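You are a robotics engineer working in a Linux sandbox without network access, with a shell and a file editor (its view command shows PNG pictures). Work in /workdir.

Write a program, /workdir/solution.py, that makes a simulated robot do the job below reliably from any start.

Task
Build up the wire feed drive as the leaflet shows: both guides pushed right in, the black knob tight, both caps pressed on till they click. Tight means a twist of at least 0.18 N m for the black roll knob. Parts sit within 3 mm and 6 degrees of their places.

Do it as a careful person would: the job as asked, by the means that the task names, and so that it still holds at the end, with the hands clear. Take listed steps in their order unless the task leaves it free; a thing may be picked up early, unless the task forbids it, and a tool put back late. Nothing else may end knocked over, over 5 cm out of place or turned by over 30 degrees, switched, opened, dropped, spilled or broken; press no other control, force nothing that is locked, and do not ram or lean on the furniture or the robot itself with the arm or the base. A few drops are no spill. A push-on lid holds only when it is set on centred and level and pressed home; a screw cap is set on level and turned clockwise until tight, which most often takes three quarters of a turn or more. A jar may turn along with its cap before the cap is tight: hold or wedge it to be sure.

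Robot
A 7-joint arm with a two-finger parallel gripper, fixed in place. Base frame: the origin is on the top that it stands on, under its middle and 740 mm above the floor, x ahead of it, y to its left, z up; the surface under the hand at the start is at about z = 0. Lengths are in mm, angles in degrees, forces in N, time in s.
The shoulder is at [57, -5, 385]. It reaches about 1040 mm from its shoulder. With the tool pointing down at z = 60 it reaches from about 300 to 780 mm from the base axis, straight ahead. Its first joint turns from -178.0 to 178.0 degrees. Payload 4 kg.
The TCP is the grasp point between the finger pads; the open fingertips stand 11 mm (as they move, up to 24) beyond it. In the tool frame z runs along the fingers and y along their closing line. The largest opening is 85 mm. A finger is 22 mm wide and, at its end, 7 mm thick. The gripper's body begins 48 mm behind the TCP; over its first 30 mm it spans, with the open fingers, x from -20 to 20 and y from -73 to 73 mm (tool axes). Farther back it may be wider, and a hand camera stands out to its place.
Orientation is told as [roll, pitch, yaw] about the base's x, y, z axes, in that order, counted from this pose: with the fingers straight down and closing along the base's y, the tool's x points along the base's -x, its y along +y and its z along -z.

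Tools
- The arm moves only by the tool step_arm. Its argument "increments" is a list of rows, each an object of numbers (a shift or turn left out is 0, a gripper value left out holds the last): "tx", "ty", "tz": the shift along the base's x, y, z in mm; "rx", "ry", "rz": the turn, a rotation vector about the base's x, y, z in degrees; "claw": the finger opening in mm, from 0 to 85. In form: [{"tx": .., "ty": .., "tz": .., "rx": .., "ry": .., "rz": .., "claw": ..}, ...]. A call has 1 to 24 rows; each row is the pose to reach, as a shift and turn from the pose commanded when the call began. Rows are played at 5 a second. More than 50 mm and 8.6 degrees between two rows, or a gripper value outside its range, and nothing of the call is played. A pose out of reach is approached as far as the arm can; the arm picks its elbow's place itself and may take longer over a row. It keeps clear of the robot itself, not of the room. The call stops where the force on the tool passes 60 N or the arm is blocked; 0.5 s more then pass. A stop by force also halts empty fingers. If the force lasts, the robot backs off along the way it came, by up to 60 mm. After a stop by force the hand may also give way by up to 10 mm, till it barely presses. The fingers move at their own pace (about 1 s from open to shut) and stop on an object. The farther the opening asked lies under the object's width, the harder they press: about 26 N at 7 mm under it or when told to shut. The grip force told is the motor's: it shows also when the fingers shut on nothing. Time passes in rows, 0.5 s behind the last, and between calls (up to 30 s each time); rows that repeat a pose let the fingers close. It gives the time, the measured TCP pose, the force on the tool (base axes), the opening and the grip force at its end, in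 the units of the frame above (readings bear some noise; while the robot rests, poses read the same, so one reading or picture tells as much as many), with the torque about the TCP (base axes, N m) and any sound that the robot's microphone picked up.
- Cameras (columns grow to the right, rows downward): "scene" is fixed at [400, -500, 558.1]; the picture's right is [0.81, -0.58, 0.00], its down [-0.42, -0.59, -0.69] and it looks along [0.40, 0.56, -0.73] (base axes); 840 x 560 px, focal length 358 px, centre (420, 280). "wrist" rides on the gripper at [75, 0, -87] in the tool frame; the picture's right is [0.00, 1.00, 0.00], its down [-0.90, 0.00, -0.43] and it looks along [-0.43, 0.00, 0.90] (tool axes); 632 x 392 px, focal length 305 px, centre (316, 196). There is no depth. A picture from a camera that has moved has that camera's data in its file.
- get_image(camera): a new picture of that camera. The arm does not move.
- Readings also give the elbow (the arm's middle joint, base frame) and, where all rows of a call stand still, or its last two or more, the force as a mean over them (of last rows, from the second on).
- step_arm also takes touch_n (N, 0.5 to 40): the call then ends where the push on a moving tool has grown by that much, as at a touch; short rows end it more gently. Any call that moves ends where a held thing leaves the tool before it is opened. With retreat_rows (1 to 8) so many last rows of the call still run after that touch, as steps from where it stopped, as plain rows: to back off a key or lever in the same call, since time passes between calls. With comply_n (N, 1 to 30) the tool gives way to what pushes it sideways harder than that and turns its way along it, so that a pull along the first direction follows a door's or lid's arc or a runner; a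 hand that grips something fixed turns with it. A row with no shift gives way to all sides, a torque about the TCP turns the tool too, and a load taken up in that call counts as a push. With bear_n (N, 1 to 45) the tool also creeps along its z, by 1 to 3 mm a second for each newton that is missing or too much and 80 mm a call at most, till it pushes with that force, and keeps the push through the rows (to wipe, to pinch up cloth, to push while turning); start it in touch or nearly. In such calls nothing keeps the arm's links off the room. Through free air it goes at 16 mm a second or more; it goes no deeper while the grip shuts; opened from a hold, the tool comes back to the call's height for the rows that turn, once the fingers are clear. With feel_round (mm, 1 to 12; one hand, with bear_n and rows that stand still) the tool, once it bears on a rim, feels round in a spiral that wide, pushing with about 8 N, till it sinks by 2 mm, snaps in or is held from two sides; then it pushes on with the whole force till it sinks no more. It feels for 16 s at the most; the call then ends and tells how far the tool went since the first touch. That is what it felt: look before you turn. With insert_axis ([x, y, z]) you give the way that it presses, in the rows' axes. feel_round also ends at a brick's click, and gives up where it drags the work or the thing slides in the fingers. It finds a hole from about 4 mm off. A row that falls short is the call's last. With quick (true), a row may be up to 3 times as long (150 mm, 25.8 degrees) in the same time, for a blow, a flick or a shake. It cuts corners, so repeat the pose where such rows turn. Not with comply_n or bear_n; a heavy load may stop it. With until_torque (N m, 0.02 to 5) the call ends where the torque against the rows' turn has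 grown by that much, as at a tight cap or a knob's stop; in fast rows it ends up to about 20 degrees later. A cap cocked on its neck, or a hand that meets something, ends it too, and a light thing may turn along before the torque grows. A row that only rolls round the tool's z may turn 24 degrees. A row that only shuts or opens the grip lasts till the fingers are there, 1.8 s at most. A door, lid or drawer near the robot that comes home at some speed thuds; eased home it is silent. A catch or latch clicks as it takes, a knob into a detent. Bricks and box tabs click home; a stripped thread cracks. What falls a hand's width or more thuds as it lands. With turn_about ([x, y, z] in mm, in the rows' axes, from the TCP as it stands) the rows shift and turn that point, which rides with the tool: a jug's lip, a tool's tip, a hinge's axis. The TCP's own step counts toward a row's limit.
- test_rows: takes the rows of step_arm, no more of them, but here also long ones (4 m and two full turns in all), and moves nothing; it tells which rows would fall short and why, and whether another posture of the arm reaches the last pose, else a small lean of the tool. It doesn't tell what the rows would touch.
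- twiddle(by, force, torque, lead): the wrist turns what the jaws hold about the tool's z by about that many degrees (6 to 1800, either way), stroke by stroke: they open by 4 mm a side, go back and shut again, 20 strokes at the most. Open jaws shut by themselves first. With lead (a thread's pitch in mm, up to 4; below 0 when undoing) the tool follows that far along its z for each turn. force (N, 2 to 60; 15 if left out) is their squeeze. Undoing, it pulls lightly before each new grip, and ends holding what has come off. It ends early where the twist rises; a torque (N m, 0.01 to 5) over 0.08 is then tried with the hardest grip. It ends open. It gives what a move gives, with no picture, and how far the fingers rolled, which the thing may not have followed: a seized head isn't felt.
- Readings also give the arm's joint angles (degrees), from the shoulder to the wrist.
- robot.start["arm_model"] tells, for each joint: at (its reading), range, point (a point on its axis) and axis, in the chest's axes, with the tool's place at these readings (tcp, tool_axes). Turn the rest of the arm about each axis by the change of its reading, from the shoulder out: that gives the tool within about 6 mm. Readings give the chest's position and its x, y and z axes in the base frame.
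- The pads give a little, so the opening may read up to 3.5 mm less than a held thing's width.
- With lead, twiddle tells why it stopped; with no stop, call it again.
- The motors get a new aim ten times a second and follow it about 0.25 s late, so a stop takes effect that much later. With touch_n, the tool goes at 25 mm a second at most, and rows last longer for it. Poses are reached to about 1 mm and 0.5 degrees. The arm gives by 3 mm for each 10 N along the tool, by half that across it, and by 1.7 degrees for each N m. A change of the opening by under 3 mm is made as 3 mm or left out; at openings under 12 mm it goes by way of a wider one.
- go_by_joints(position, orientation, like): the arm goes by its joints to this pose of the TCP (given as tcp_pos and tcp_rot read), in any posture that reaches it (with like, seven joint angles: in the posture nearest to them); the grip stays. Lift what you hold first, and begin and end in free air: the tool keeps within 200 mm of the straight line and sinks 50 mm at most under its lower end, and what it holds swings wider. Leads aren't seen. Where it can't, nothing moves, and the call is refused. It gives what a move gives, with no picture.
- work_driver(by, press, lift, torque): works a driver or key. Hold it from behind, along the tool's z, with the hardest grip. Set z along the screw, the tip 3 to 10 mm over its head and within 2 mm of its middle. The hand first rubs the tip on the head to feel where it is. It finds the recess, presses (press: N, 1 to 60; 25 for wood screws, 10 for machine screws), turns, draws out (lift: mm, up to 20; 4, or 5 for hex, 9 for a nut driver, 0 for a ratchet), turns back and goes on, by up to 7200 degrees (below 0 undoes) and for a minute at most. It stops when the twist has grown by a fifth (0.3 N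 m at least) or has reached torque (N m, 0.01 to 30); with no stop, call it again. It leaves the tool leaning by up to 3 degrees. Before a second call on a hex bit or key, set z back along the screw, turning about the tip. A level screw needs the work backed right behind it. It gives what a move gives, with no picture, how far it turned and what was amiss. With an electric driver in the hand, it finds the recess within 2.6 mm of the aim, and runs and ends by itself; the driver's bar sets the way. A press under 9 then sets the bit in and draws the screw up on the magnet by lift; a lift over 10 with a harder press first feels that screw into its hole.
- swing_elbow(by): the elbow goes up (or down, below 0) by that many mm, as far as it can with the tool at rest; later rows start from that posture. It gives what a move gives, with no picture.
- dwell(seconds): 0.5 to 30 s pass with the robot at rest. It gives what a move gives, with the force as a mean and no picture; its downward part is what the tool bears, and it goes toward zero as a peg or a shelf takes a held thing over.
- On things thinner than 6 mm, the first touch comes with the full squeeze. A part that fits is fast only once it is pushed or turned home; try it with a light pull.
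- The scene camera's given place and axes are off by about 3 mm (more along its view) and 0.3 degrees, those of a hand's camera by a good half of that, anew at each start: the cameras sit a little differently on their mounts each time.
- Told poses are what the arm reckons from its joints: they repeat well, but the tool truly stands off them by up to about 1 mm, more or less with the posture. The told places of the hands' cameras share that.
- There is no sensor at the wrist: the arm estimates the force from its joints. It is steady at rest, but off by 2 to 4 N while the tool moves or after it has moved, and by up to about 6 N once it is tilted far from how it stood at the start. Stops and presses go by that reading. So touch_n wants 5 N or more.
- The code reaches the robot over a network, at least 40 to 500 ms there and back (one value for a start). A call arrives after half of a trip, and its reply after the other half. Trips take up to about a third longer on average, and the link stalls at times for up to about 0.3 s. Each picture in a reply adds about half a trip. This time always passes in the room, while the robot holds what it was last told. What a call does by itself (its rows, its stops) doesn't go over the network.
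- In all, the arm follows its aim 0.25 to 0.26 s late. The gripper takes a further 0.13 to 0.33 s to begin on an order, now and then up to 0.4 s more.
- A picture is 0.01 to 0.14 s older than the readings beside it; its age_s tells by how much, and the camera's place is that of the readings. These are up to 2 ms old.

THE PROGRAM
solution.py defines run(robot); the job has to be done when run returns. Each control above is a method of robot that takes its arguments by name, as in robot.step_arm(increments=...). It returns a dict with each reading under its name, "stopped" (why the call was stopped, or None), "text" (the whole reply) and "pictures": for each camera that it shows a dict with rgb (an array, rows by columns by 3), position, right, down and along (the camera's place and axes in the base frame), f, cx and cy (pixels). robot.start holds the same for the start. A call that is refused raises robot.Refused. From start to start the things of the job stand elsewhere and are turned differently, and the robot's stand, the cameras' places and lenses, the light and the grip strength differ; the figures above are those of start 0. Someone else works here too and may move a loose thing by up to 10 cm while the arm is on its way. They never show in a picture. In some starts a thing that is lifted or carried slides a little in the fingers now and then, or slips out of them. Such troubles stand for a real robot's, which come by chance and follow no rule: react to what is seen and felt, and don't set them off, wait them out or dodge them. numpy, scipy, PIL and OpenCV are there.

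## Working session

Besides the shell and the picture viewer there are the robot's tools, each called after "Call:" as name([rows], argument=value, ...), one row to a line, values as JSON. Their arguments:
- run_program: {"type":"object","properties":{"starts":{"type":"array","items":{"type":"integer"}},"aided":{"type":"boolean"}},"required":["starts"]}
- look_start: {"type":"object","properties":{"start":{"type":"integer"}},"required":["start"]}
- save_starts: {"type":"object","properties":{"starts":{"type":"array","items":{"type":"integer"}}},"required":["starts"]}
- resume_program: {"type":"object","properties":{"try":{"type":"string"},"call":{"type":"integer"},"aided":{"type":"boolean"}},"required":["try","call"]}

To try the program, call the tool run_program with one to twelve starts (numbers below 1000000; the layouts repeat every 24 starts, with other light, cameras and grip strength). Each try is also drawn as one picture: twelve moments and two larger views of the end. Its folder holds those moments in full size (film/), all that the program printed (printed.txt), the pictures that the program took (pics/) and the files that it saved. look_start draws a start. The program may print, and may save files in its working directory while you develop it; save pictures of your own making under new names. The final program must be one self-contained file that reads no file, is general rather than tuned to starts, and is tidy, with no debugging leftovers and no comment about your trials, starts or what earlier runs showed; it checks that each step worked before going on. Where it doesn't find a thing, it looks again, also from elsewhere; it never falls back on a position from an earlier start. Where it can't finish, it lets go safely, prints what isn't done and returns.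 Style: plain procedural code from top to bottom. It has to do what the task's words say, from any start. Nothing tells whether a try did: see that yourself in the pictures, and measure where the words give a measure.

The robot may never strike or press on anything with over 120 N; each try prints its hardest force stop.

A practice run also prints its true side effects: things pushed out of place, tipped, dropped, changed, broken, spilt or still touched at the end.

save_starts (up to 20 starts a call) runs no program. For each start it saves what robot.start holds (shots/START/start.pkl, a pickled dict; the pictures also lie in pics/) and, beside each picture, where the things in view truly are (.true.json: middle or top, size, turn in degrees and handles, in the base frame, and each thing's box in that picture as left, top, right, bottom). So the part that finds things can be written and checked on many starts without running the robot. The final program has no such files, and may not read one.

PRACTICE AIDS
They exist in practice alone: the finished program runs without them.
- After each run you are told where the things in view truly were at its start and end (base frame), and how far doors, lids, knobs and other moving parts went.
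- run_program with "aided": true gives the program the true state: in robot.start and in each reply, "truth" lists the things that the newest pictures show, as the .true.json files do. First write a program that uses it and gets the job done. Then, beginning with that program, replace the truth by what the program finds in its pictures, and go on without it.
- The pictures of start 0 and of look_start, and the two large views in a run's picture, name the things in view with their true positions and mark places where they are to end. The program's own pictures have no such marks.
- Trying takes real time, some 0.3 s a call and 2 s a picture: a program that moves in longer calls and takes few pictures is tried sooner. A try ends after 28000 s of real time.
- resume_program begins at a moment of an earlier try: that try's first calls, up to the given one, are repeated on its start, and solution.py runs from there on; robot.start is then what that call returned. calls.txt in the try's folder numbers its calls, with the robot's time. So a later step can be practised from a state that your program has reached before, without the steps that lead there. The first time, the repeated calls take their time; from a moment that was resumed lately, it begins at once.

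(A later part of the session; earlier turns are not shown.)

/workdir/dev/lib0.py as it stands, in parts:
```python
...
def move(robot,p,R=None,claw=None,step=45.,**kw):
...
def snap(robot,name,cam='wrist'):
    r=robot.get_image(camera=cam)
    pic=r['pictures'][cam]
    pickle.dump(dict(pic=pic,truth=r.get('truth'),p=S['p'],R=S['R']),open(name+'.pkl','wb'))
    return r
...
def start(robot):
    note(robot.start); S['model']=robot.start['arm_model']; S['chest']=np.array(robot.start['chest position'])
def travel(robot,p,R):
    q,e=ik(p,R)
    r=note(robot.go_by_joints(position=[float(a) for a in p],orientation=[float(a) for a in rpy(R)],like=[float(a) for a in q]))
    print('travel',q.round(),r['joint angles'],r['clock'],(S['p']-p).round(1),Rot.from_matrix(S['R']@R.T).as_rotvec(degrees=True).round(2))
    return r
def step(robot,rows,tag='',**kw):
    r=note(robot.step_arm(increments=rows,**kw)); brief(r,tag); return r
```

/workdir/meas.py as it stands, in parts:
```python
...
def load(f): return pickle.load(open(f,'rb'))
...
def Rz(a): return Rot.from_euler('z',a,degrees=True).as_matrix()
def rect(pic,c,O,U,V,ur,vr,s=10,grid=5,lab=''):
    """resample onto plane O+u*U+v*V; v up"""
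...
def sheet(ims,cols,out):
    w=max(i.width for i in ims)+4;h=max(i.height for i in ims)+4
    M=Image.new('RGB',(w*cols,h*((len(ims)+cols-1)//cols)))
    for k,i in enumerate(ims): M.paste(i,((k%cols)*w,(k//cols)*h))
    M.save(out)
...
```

View /workdir/v/a.png

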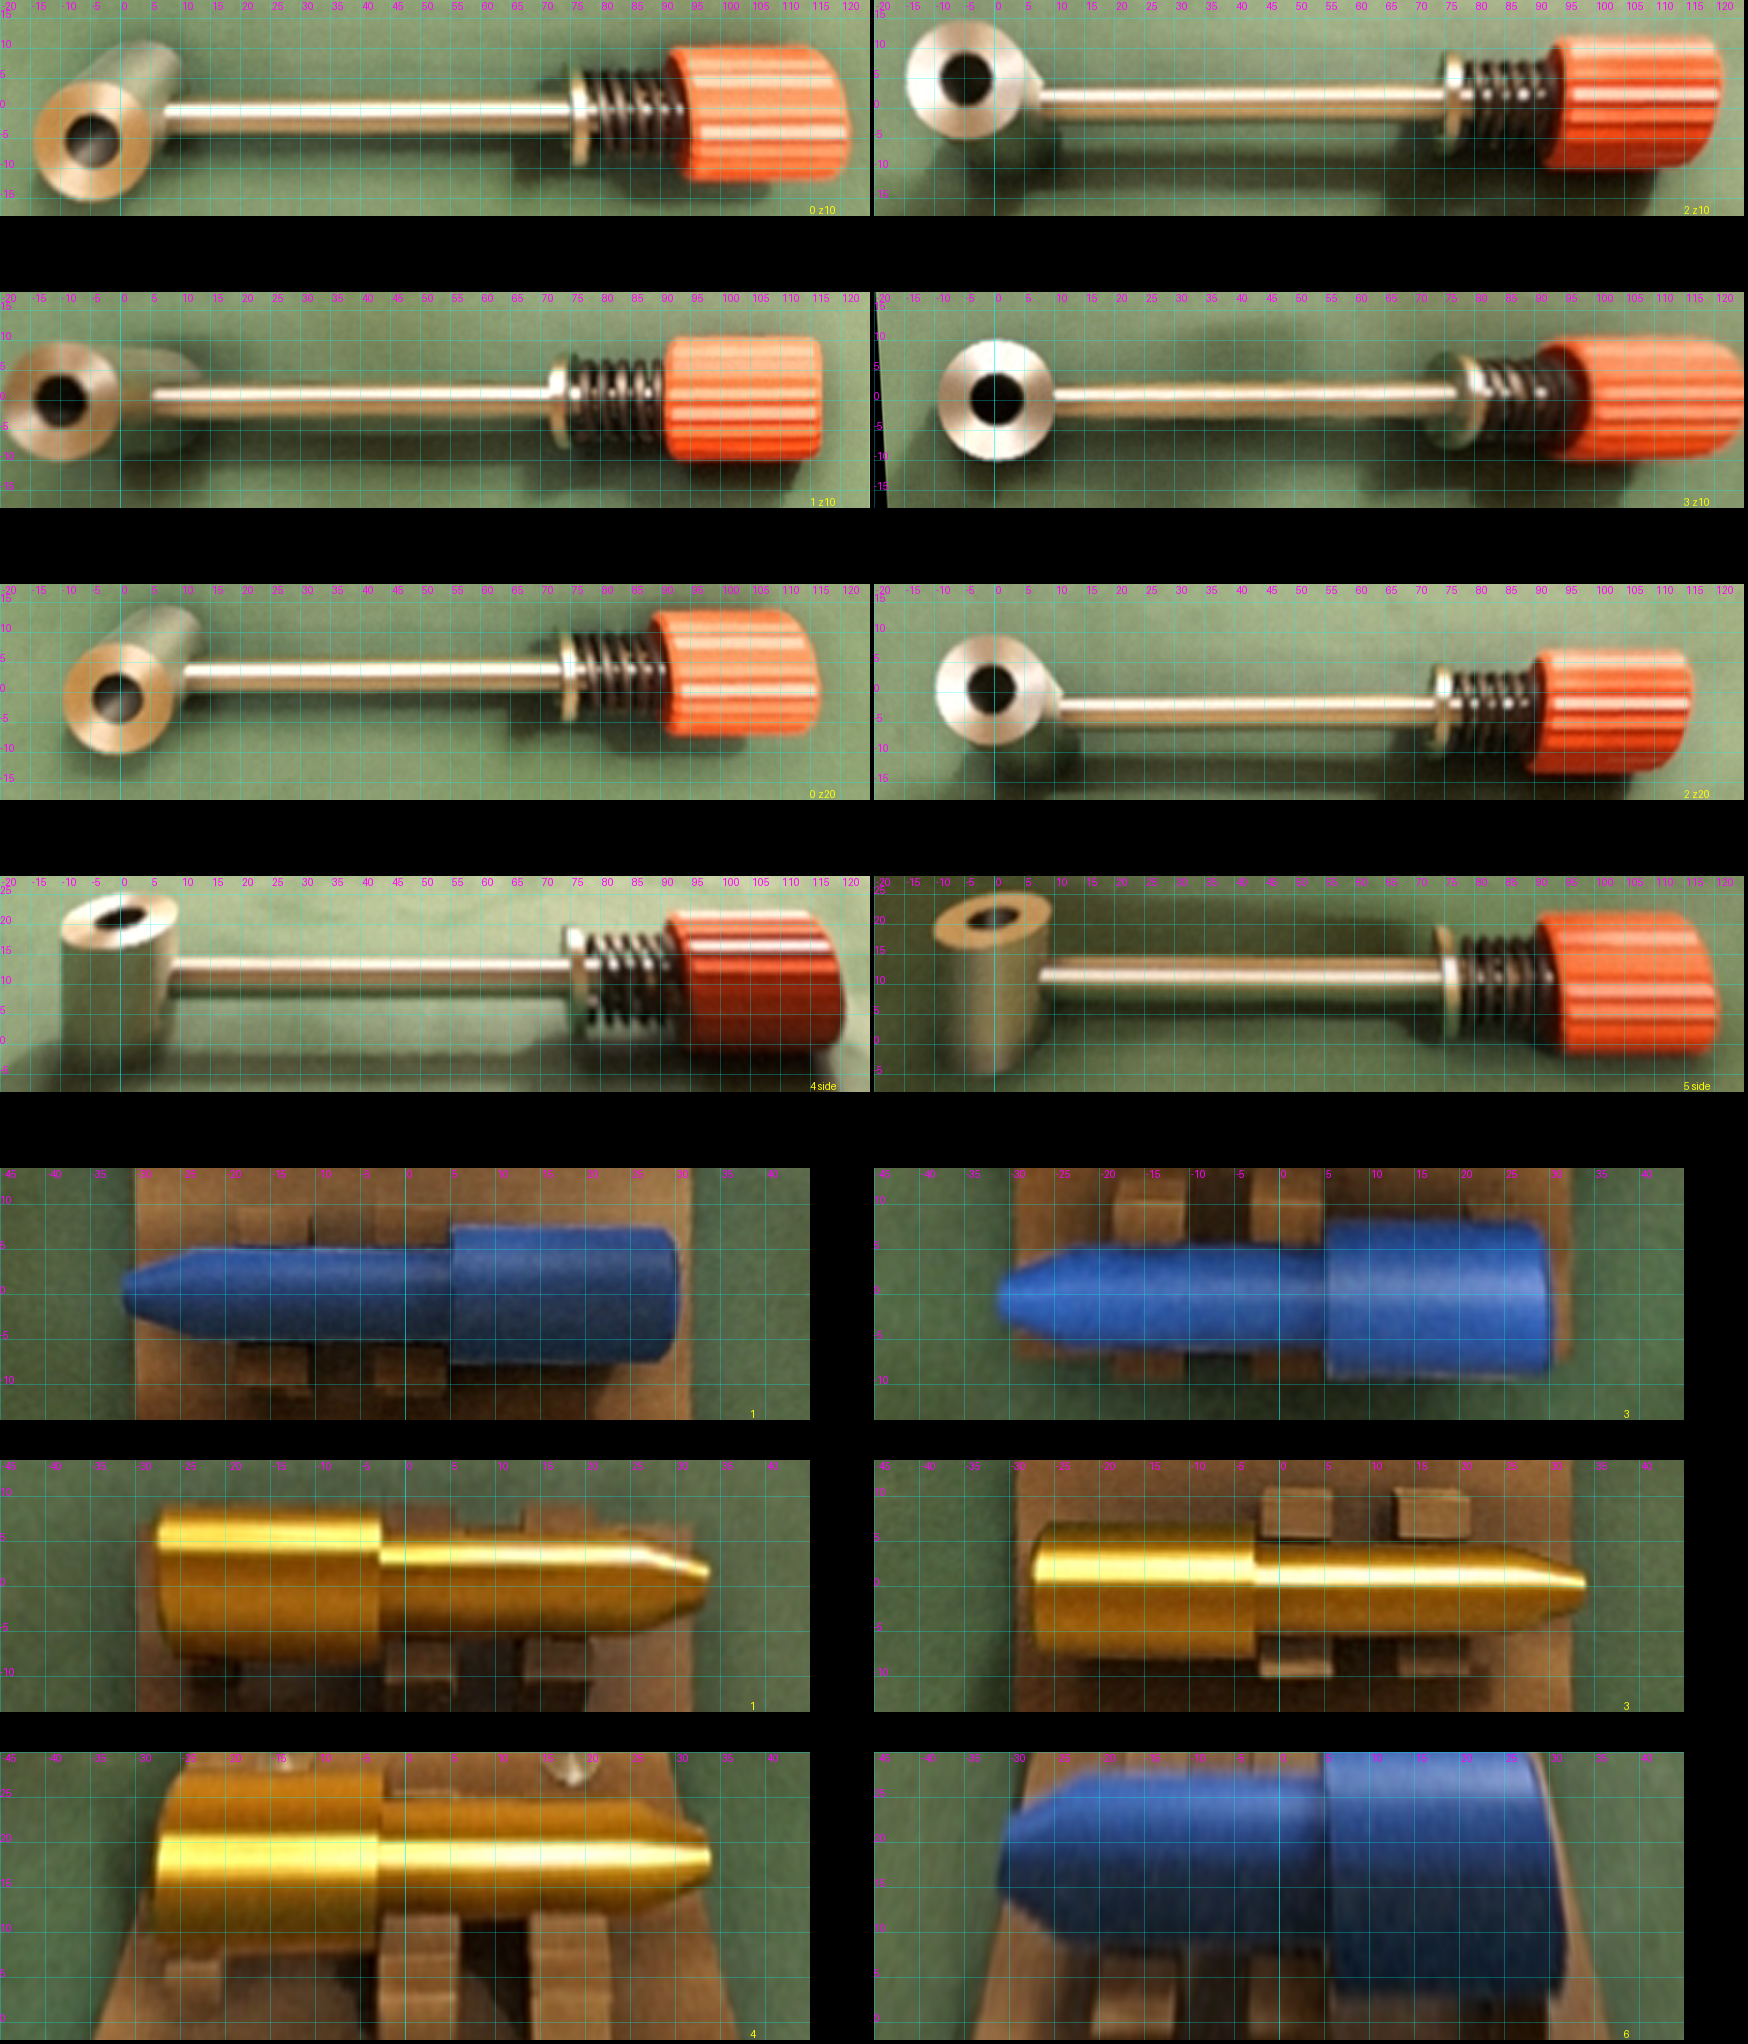

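View /workdir/v/b.png

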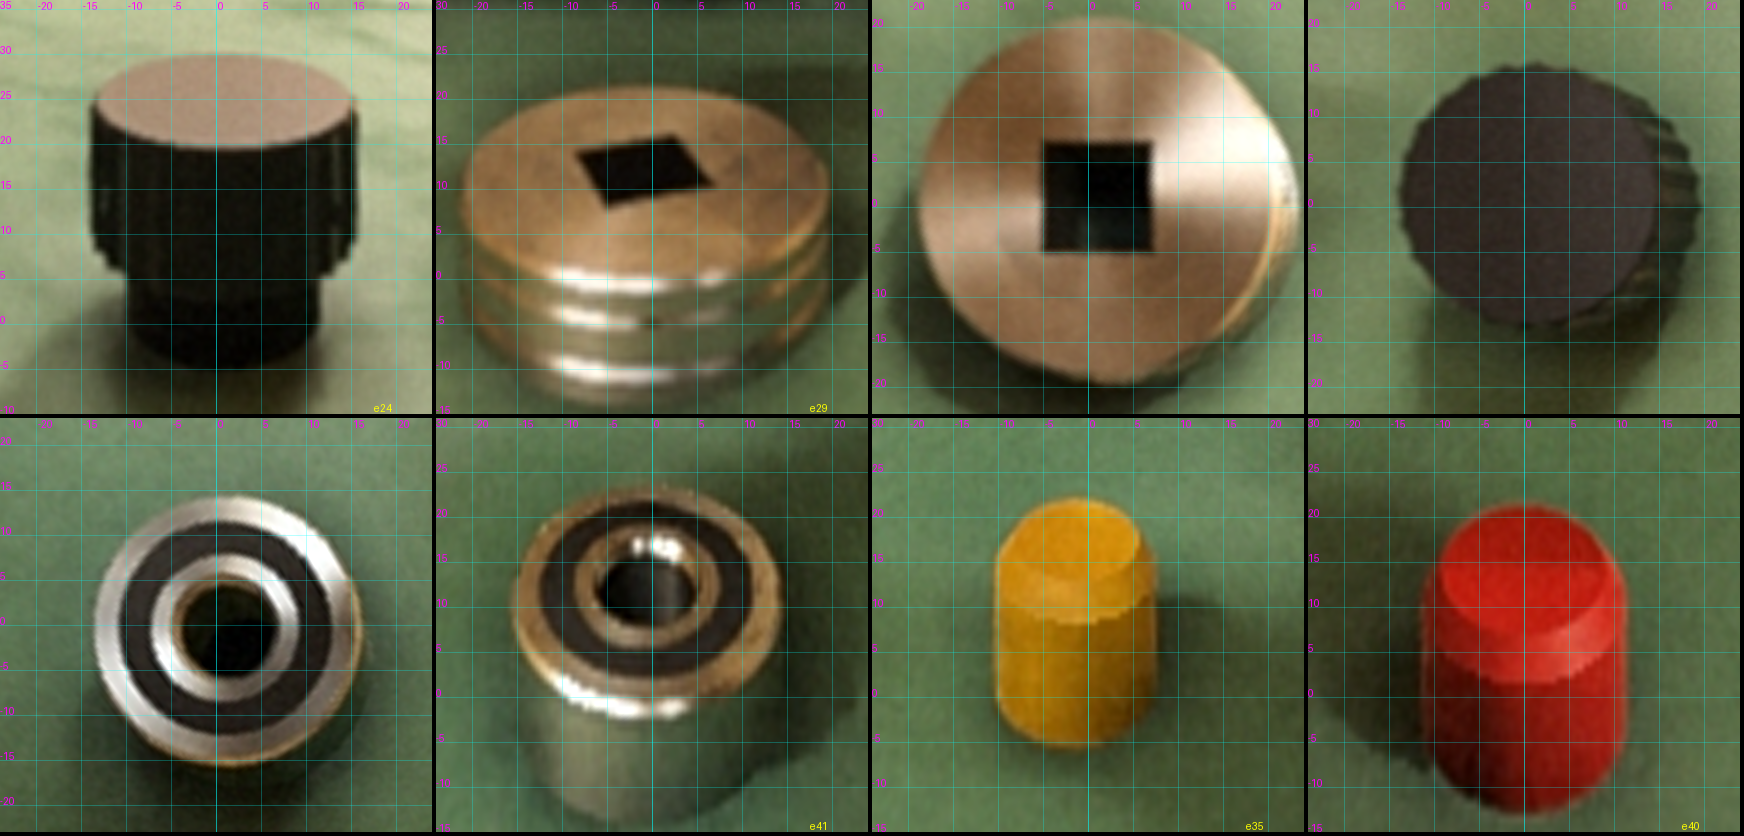

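```bash
cd /workdir; cat > dev/e5.py <<'E'
def run(robot):
    start(robot)
    c=robot.start['pictures']['scene']
    z=np.array(c['down']); z/=np.linalg.norm(z)
    p=c['position']+260*c['along']+110*z
    for j,xa in enumerate((c['along'],c['right'],-c['along'])):
        x=xa-z*(xa@z); x/=np.linalg.norm(x); R=np.array([x,np.cross(z,x),z]).T
        try: travel(robot,p,R)
        except Exception as e: print(e); continue
        for w in ((85,15) if j!=1 else (40,)):
            step(robot,[{'claw':w},{'claw':w}]); snap(robot,'hand%d_%d'%(j,w),'scene')
    p=c['position']+130*c['along']+30*z
    x=-c['along']; x=x-z*(x@z); x/=np.linalg.norm(x); R=np.array([x,np.cross(z,x),z]).T
    move(robot,p,R); step(robot,[{}]); snap(robot,'hand3_15','scene')
E
cat dev/lib0.py dev/e5.py > solution.py
```

```text
(no output)
```

Call:
run_program(starts=[0], aided=true)

```text
start 0: the program ran to its end; ended at 27 s after 16 calls; force stops 0; side effects: none; picture: runs/009_start0/film.png
truly, at the start (base frame, mm): square-bored drive roll middle [493.0, -171.0, 6.0], turned 29.0 degrees; pressure arm middle [788.0, -243.0, 20.0], turned -138.0 degrees; pressure roller middle [669.0, -256.0, 6.0], turned -135.0 degrees; blue inlet guide middle [313.0, -305.0, 18.0], turned 90.0 degrees; brass outlet guide middle [317.0, -245.0, 18.0], turned -90.0 degrees; orange-knobbed tensioner middle [601.0, -21.0, 10.0], turned -85.0 degrees; black roll knob middle [448.0, -49.0, 12.0], turned 57.0 degrees; red pivot cap middle [293.0, -161.0, 8.0], turned 146.0 degrees; yellow axle cap middle [359.0, -177.0, 8.0], turned -61.0 degrees
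truly, at the end (base frame, mm): square-bored drive roll middle [493.0, -171.0, 6.0], turned 29.0 degrees; pressure arm middle [788.0, -243.0, 20.0], turned -138.0 degrees; blue inlet guide middle [313.0, -305.0, 18.0], turned 90.0 degrees; brass outlet guide middle [317.0, -245.0, 18.0], turned -90.0 degrees; black roll knob middle [448.0, -49.0, 12.0], turned 57.0 degrees; red pivot cap middle [293.0, -161.0, 8.0], turned 146.0 degrees; yellow axle cap middle [359.0, -177.0, 8.0], turned -61.0 degrees; feed drive leaflet middle [605.0, -514.0, 133.0], turned 179.0 degrees
travel [-24.  47.   0.  74.  47.  76.  60.] [-24.2, 47.3, 0.1, 73.8, 47.0, 76.3, 60.0] 4.8 [-0.1 -0.6  0. ] [0.09 0.11 0.09]
 t 5.8 p [457.5, -419.5, 293.8] r [-0.2, -46.5, -125.1] F [0.4, 1.3, -0.5] M [-0.15, 0.17, 0.0] w 85.1 0.1 stop None
 t 8.0 p [457.5, -419.5, 293.7] r [-0.2, -46.5, -125.1] F [0.6, 1.3, -0.5] M [-0.16, 0.19, -0.01] w 15.2 0.0 stop None
travel [-24.  47.   0.  74.  47.  76. -30.] [-24.5, 47.2, -0.4, 73.9, 47.3, 76.3, -30.6] 13.5 [-0.1 -0.6  0.2] [-0.01 -0.36 -0.16]
 t 15.1 p [457.4, -419.8, 293.9] r [46.3, 0.2, 144.4] F [-0.3, 1.5, -3.1] M [-0.43, 0.02, 0.15] w 40.5 0.0 stop None
travel [ -24.   47.    0.   74.   47.   76. -120.] [-25.2, 47.4, -1.7, 73.8, 48.1, 76.9, -120.6] 20.6 [ 0.4 -0.1 -0.2] [0.17 0.05 0.19]
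 t 22.4 p [457.9, -419.3, 293.4] r [0.2, 46.4, 54.9] F [0.1, 0.3, -2.3] M [-0.13, 0.21, 0.07] w 85.1 0.0 stop None
 t 24.5 p [458.0, -419.2, 293.6] r [0.2, 46.4, 54.9] F [0.0, 0.1, -2.0] M [-0.08, 0.19, 0.07] w 15.2 0.1 stop None
 t 26.9 p [438.3, -444.4, 442.7] r [-0.1, 46.5, 54.3] F [2.0, 0.2, -2.4] M [-0.14, 0.31, -0.09] w 15.2 0.1 stop None
```

```bash
cd /workdir; cat > m5.py <<'E'
from meas import *
ims=[]
for n,ax,ur,vr,s in (('hand0_85',1,(-100,100),(-30,260),3),('hand1_40',0,(-130,130),(-30,260),3),('hand3_15',1,(-70,70),(-30,95),5.5)):
    d=load(f'runs/009_start0/{n}.pkl');R=d['R']
    ims.append(rect(d['pic'],np.zeros(6),d['p'],R[:,ax],-R[:,2],ur,vr,s,10,n))
ims.append(Image.fromarray(load('runs/009_start0/hand1_40.pkl')['pic']['rgb']))
sheet(ims,2,'v/a.png')
E
python3 m5.py
```

```text
(no output)
```

View /workdir/v/a.png

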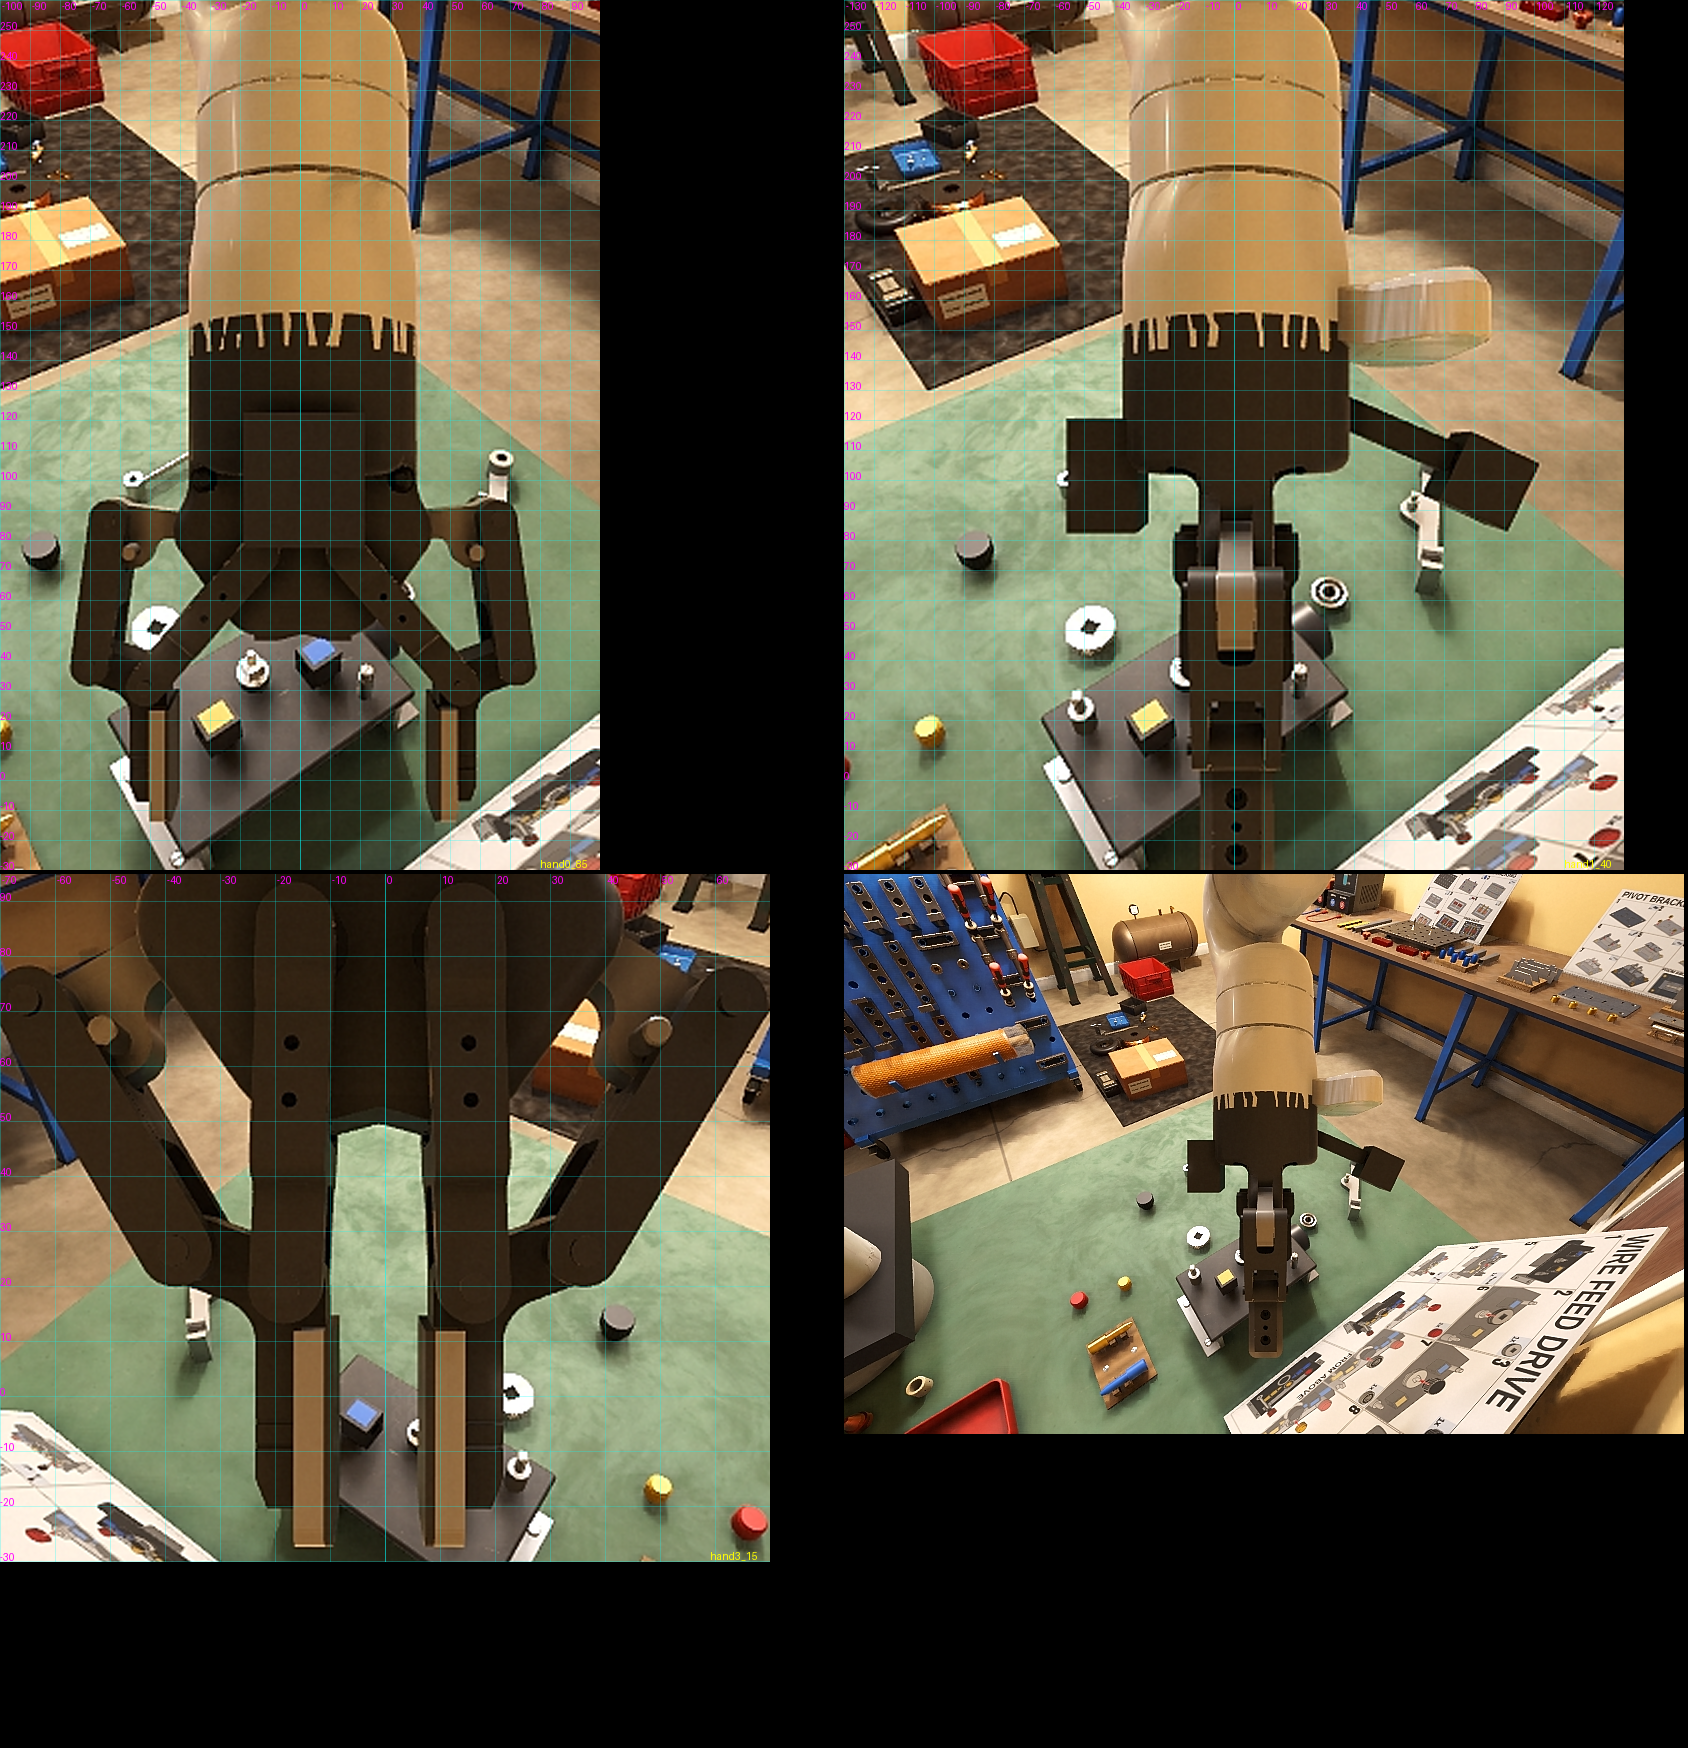

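```bash
cd /workdir; cat > lay.py <<'E'
import json,numpy as np
from meas import *
SH={'square-bored drive roll':'roll','pressure arm':'arm','pressure roller':'roller','blue inlet guide':'blue','brass outlet guide':'brass','orange-knobbed tensioner':'tensioner','black roll knob':'knob','red pivot cap':'red','yellow axle cap':'yellow'}
def truth(i):
    T={}
    for f in ('scene','wrist'):
        for t in json.load(open(f'shots/{i}/pics/000_{f}.true.json'))['things']: T[SH.get(t['name'],t['name'])]=t
    a=np.array(T['blue']['centre']);b=np.array(T['brass']['centre']);yaw=T['blue']['yaw']+90
    O=(a+b)/2-Rz(yaw)@[206,-20,18]
    return T,O,yaw
if __name__=='__main__':
    im=Image.new('RGB',(1700,1300),'white');d=ImageDraw.Draw(im);s=1.6
    px=lambda p:(850+s*p[0],500-s*p[1])
    d.rectangle([px((-84,52)),px((94,-54))],outline='black');d.rectangle([px((170,25)),px((242,-65))],outline='brown')
    col=dict(roll='gray',arm='green',roller='blue',tensioner='orange',knob='black',red='red',yellow='gold')
    for i in range(24):
        T,O,yaw=truth(i);R=Rz(yaw);L=lambda p:R.T@(np.array(p,float)-O)
        d.text(px(L([60,0,0])),'B%d'%i,fill='purple')
        rs=[]
        for n,c in col.items():
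            t=T[n];p=L(t['centre']);r=np.hypot(t['centre'][0]-60,t['centre'][1])
            if r>725 or r<250: rs.append('%s %d'%(n,r))
            if n in('arm','tensioner'):
                u=Rz(t['yaw']-yaw+(90 if n=='tensioner' else 0))@[max(t['size'])/2,0,0]; d.line([px(p-u),px(p+u)],fill=c,width=5)
            else:
                r=t['size'][0]/2; d.ellipse([px(p+[-r,r,0]),px(p+[r,-r,0])],outline=c,width=2)
            d.text(px(p),str(i),fill='black')
        for n in ('feed drive leaflet','plasma torch leaflet','red tray'):
            if n in T:
                t=T[n];a,b=t['size'][:2];P=[px(L(t['centre'])+Rz(t['yaw']-yaw)@[u*a/2,v*b/2,0]) for u,v in((-1,-1),(1,-1),(1,1),(-1,1),(-1,-1))];d.line(P,fill='cyan')
        print(i,O.round(),yaw,'r',np.hypot(O[0]-60,O[1]).round(),'az',np.degrees(np.arctan2(O[1],O[0]-60)).round(),rs)
    for g in range(-500,501,100): d.text(px((g,-480)),str(g),fill='black'); d.text(px((-520,g)),str(g),fill='black')
    im.save('v/a.png')
E
python3 lay.py
```

```text
0 [ 521. -295.    0.] 180.0 r 547.0 az -33.0 ['arm 767']
1 [ 521. -295.    0.] 180.0 r 547.0 az -33.0 ['roll 782', 'tensioner 799']
2 [345. 421.   0.] -90.0 r 508.0 az 56.0 []
3 [577. 160.   0.] 225.0 r 541.0 az 17.0 ['roll 736', 'arm 782']
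4 [345. 371.   0.] -90.0 r 468.0 az 52.0 []
5 [506.  18.   0.] 225.0 r 447.0 az 2.0 ['red 203']
6 [577. 160.   0.] 225.0 r 541.0 az 17.0 ['arm 810']
7 [577. 160.   0.] 225.0 r 541.0 az 17.0 ['roll 777', 'arm 761']
8 [295. 421.   0.] -90.0 r 482.0 az 61.0 []
9 [345. 471.   0.] -90.0 r 551.0 az 59.0 ['tensioner 796']
10 [295. 521.   0.] -90.0 r 572.0 az 66.0 ['roll 740', 'tensioner 903']
11 [345. 371.   0.] -90.0 r 468.0 az 52.0 []
12 [345. 371.   0.] -90.0 r 468.0 az 52.0 ['yellow 241']
13 [345. 421.   0.] -90.0 r 508.0 az 56.0 ['tensioner 726']
14 [471. -17.   0.] 225.0 r 411.0 az -2.0 ['red 209']
15 [ 421. -345.    0.] 180.0 r 499.0 az -44.0 []
16 [345. 421.   0.] -90.0 r 508.0 az 56.0 ['tensioner 758']
17 [295. 471.   0.] -90.0 r 526.0 az 63.0 []
18 [295. 421.   0.] -90.0 r 482.0 az 61.0 []
19 [295. 421.   0.] -90.0 r 482.0 az 61.0 ['tensioner 734']
20 [295. 371.   0.] -90.0 r 439.0 az 58.0 []
21 [345. 571.   0.] -90.0 r 638.0 az 63.0 ['roll 799', 'tensioner 767']
22 [577.  89.   0.] 225.0 r 524.0 az 10.0 ['tensioner 733']
23 [506.  89.   0.] 225.0 r 455.0 az 11.0 []
```

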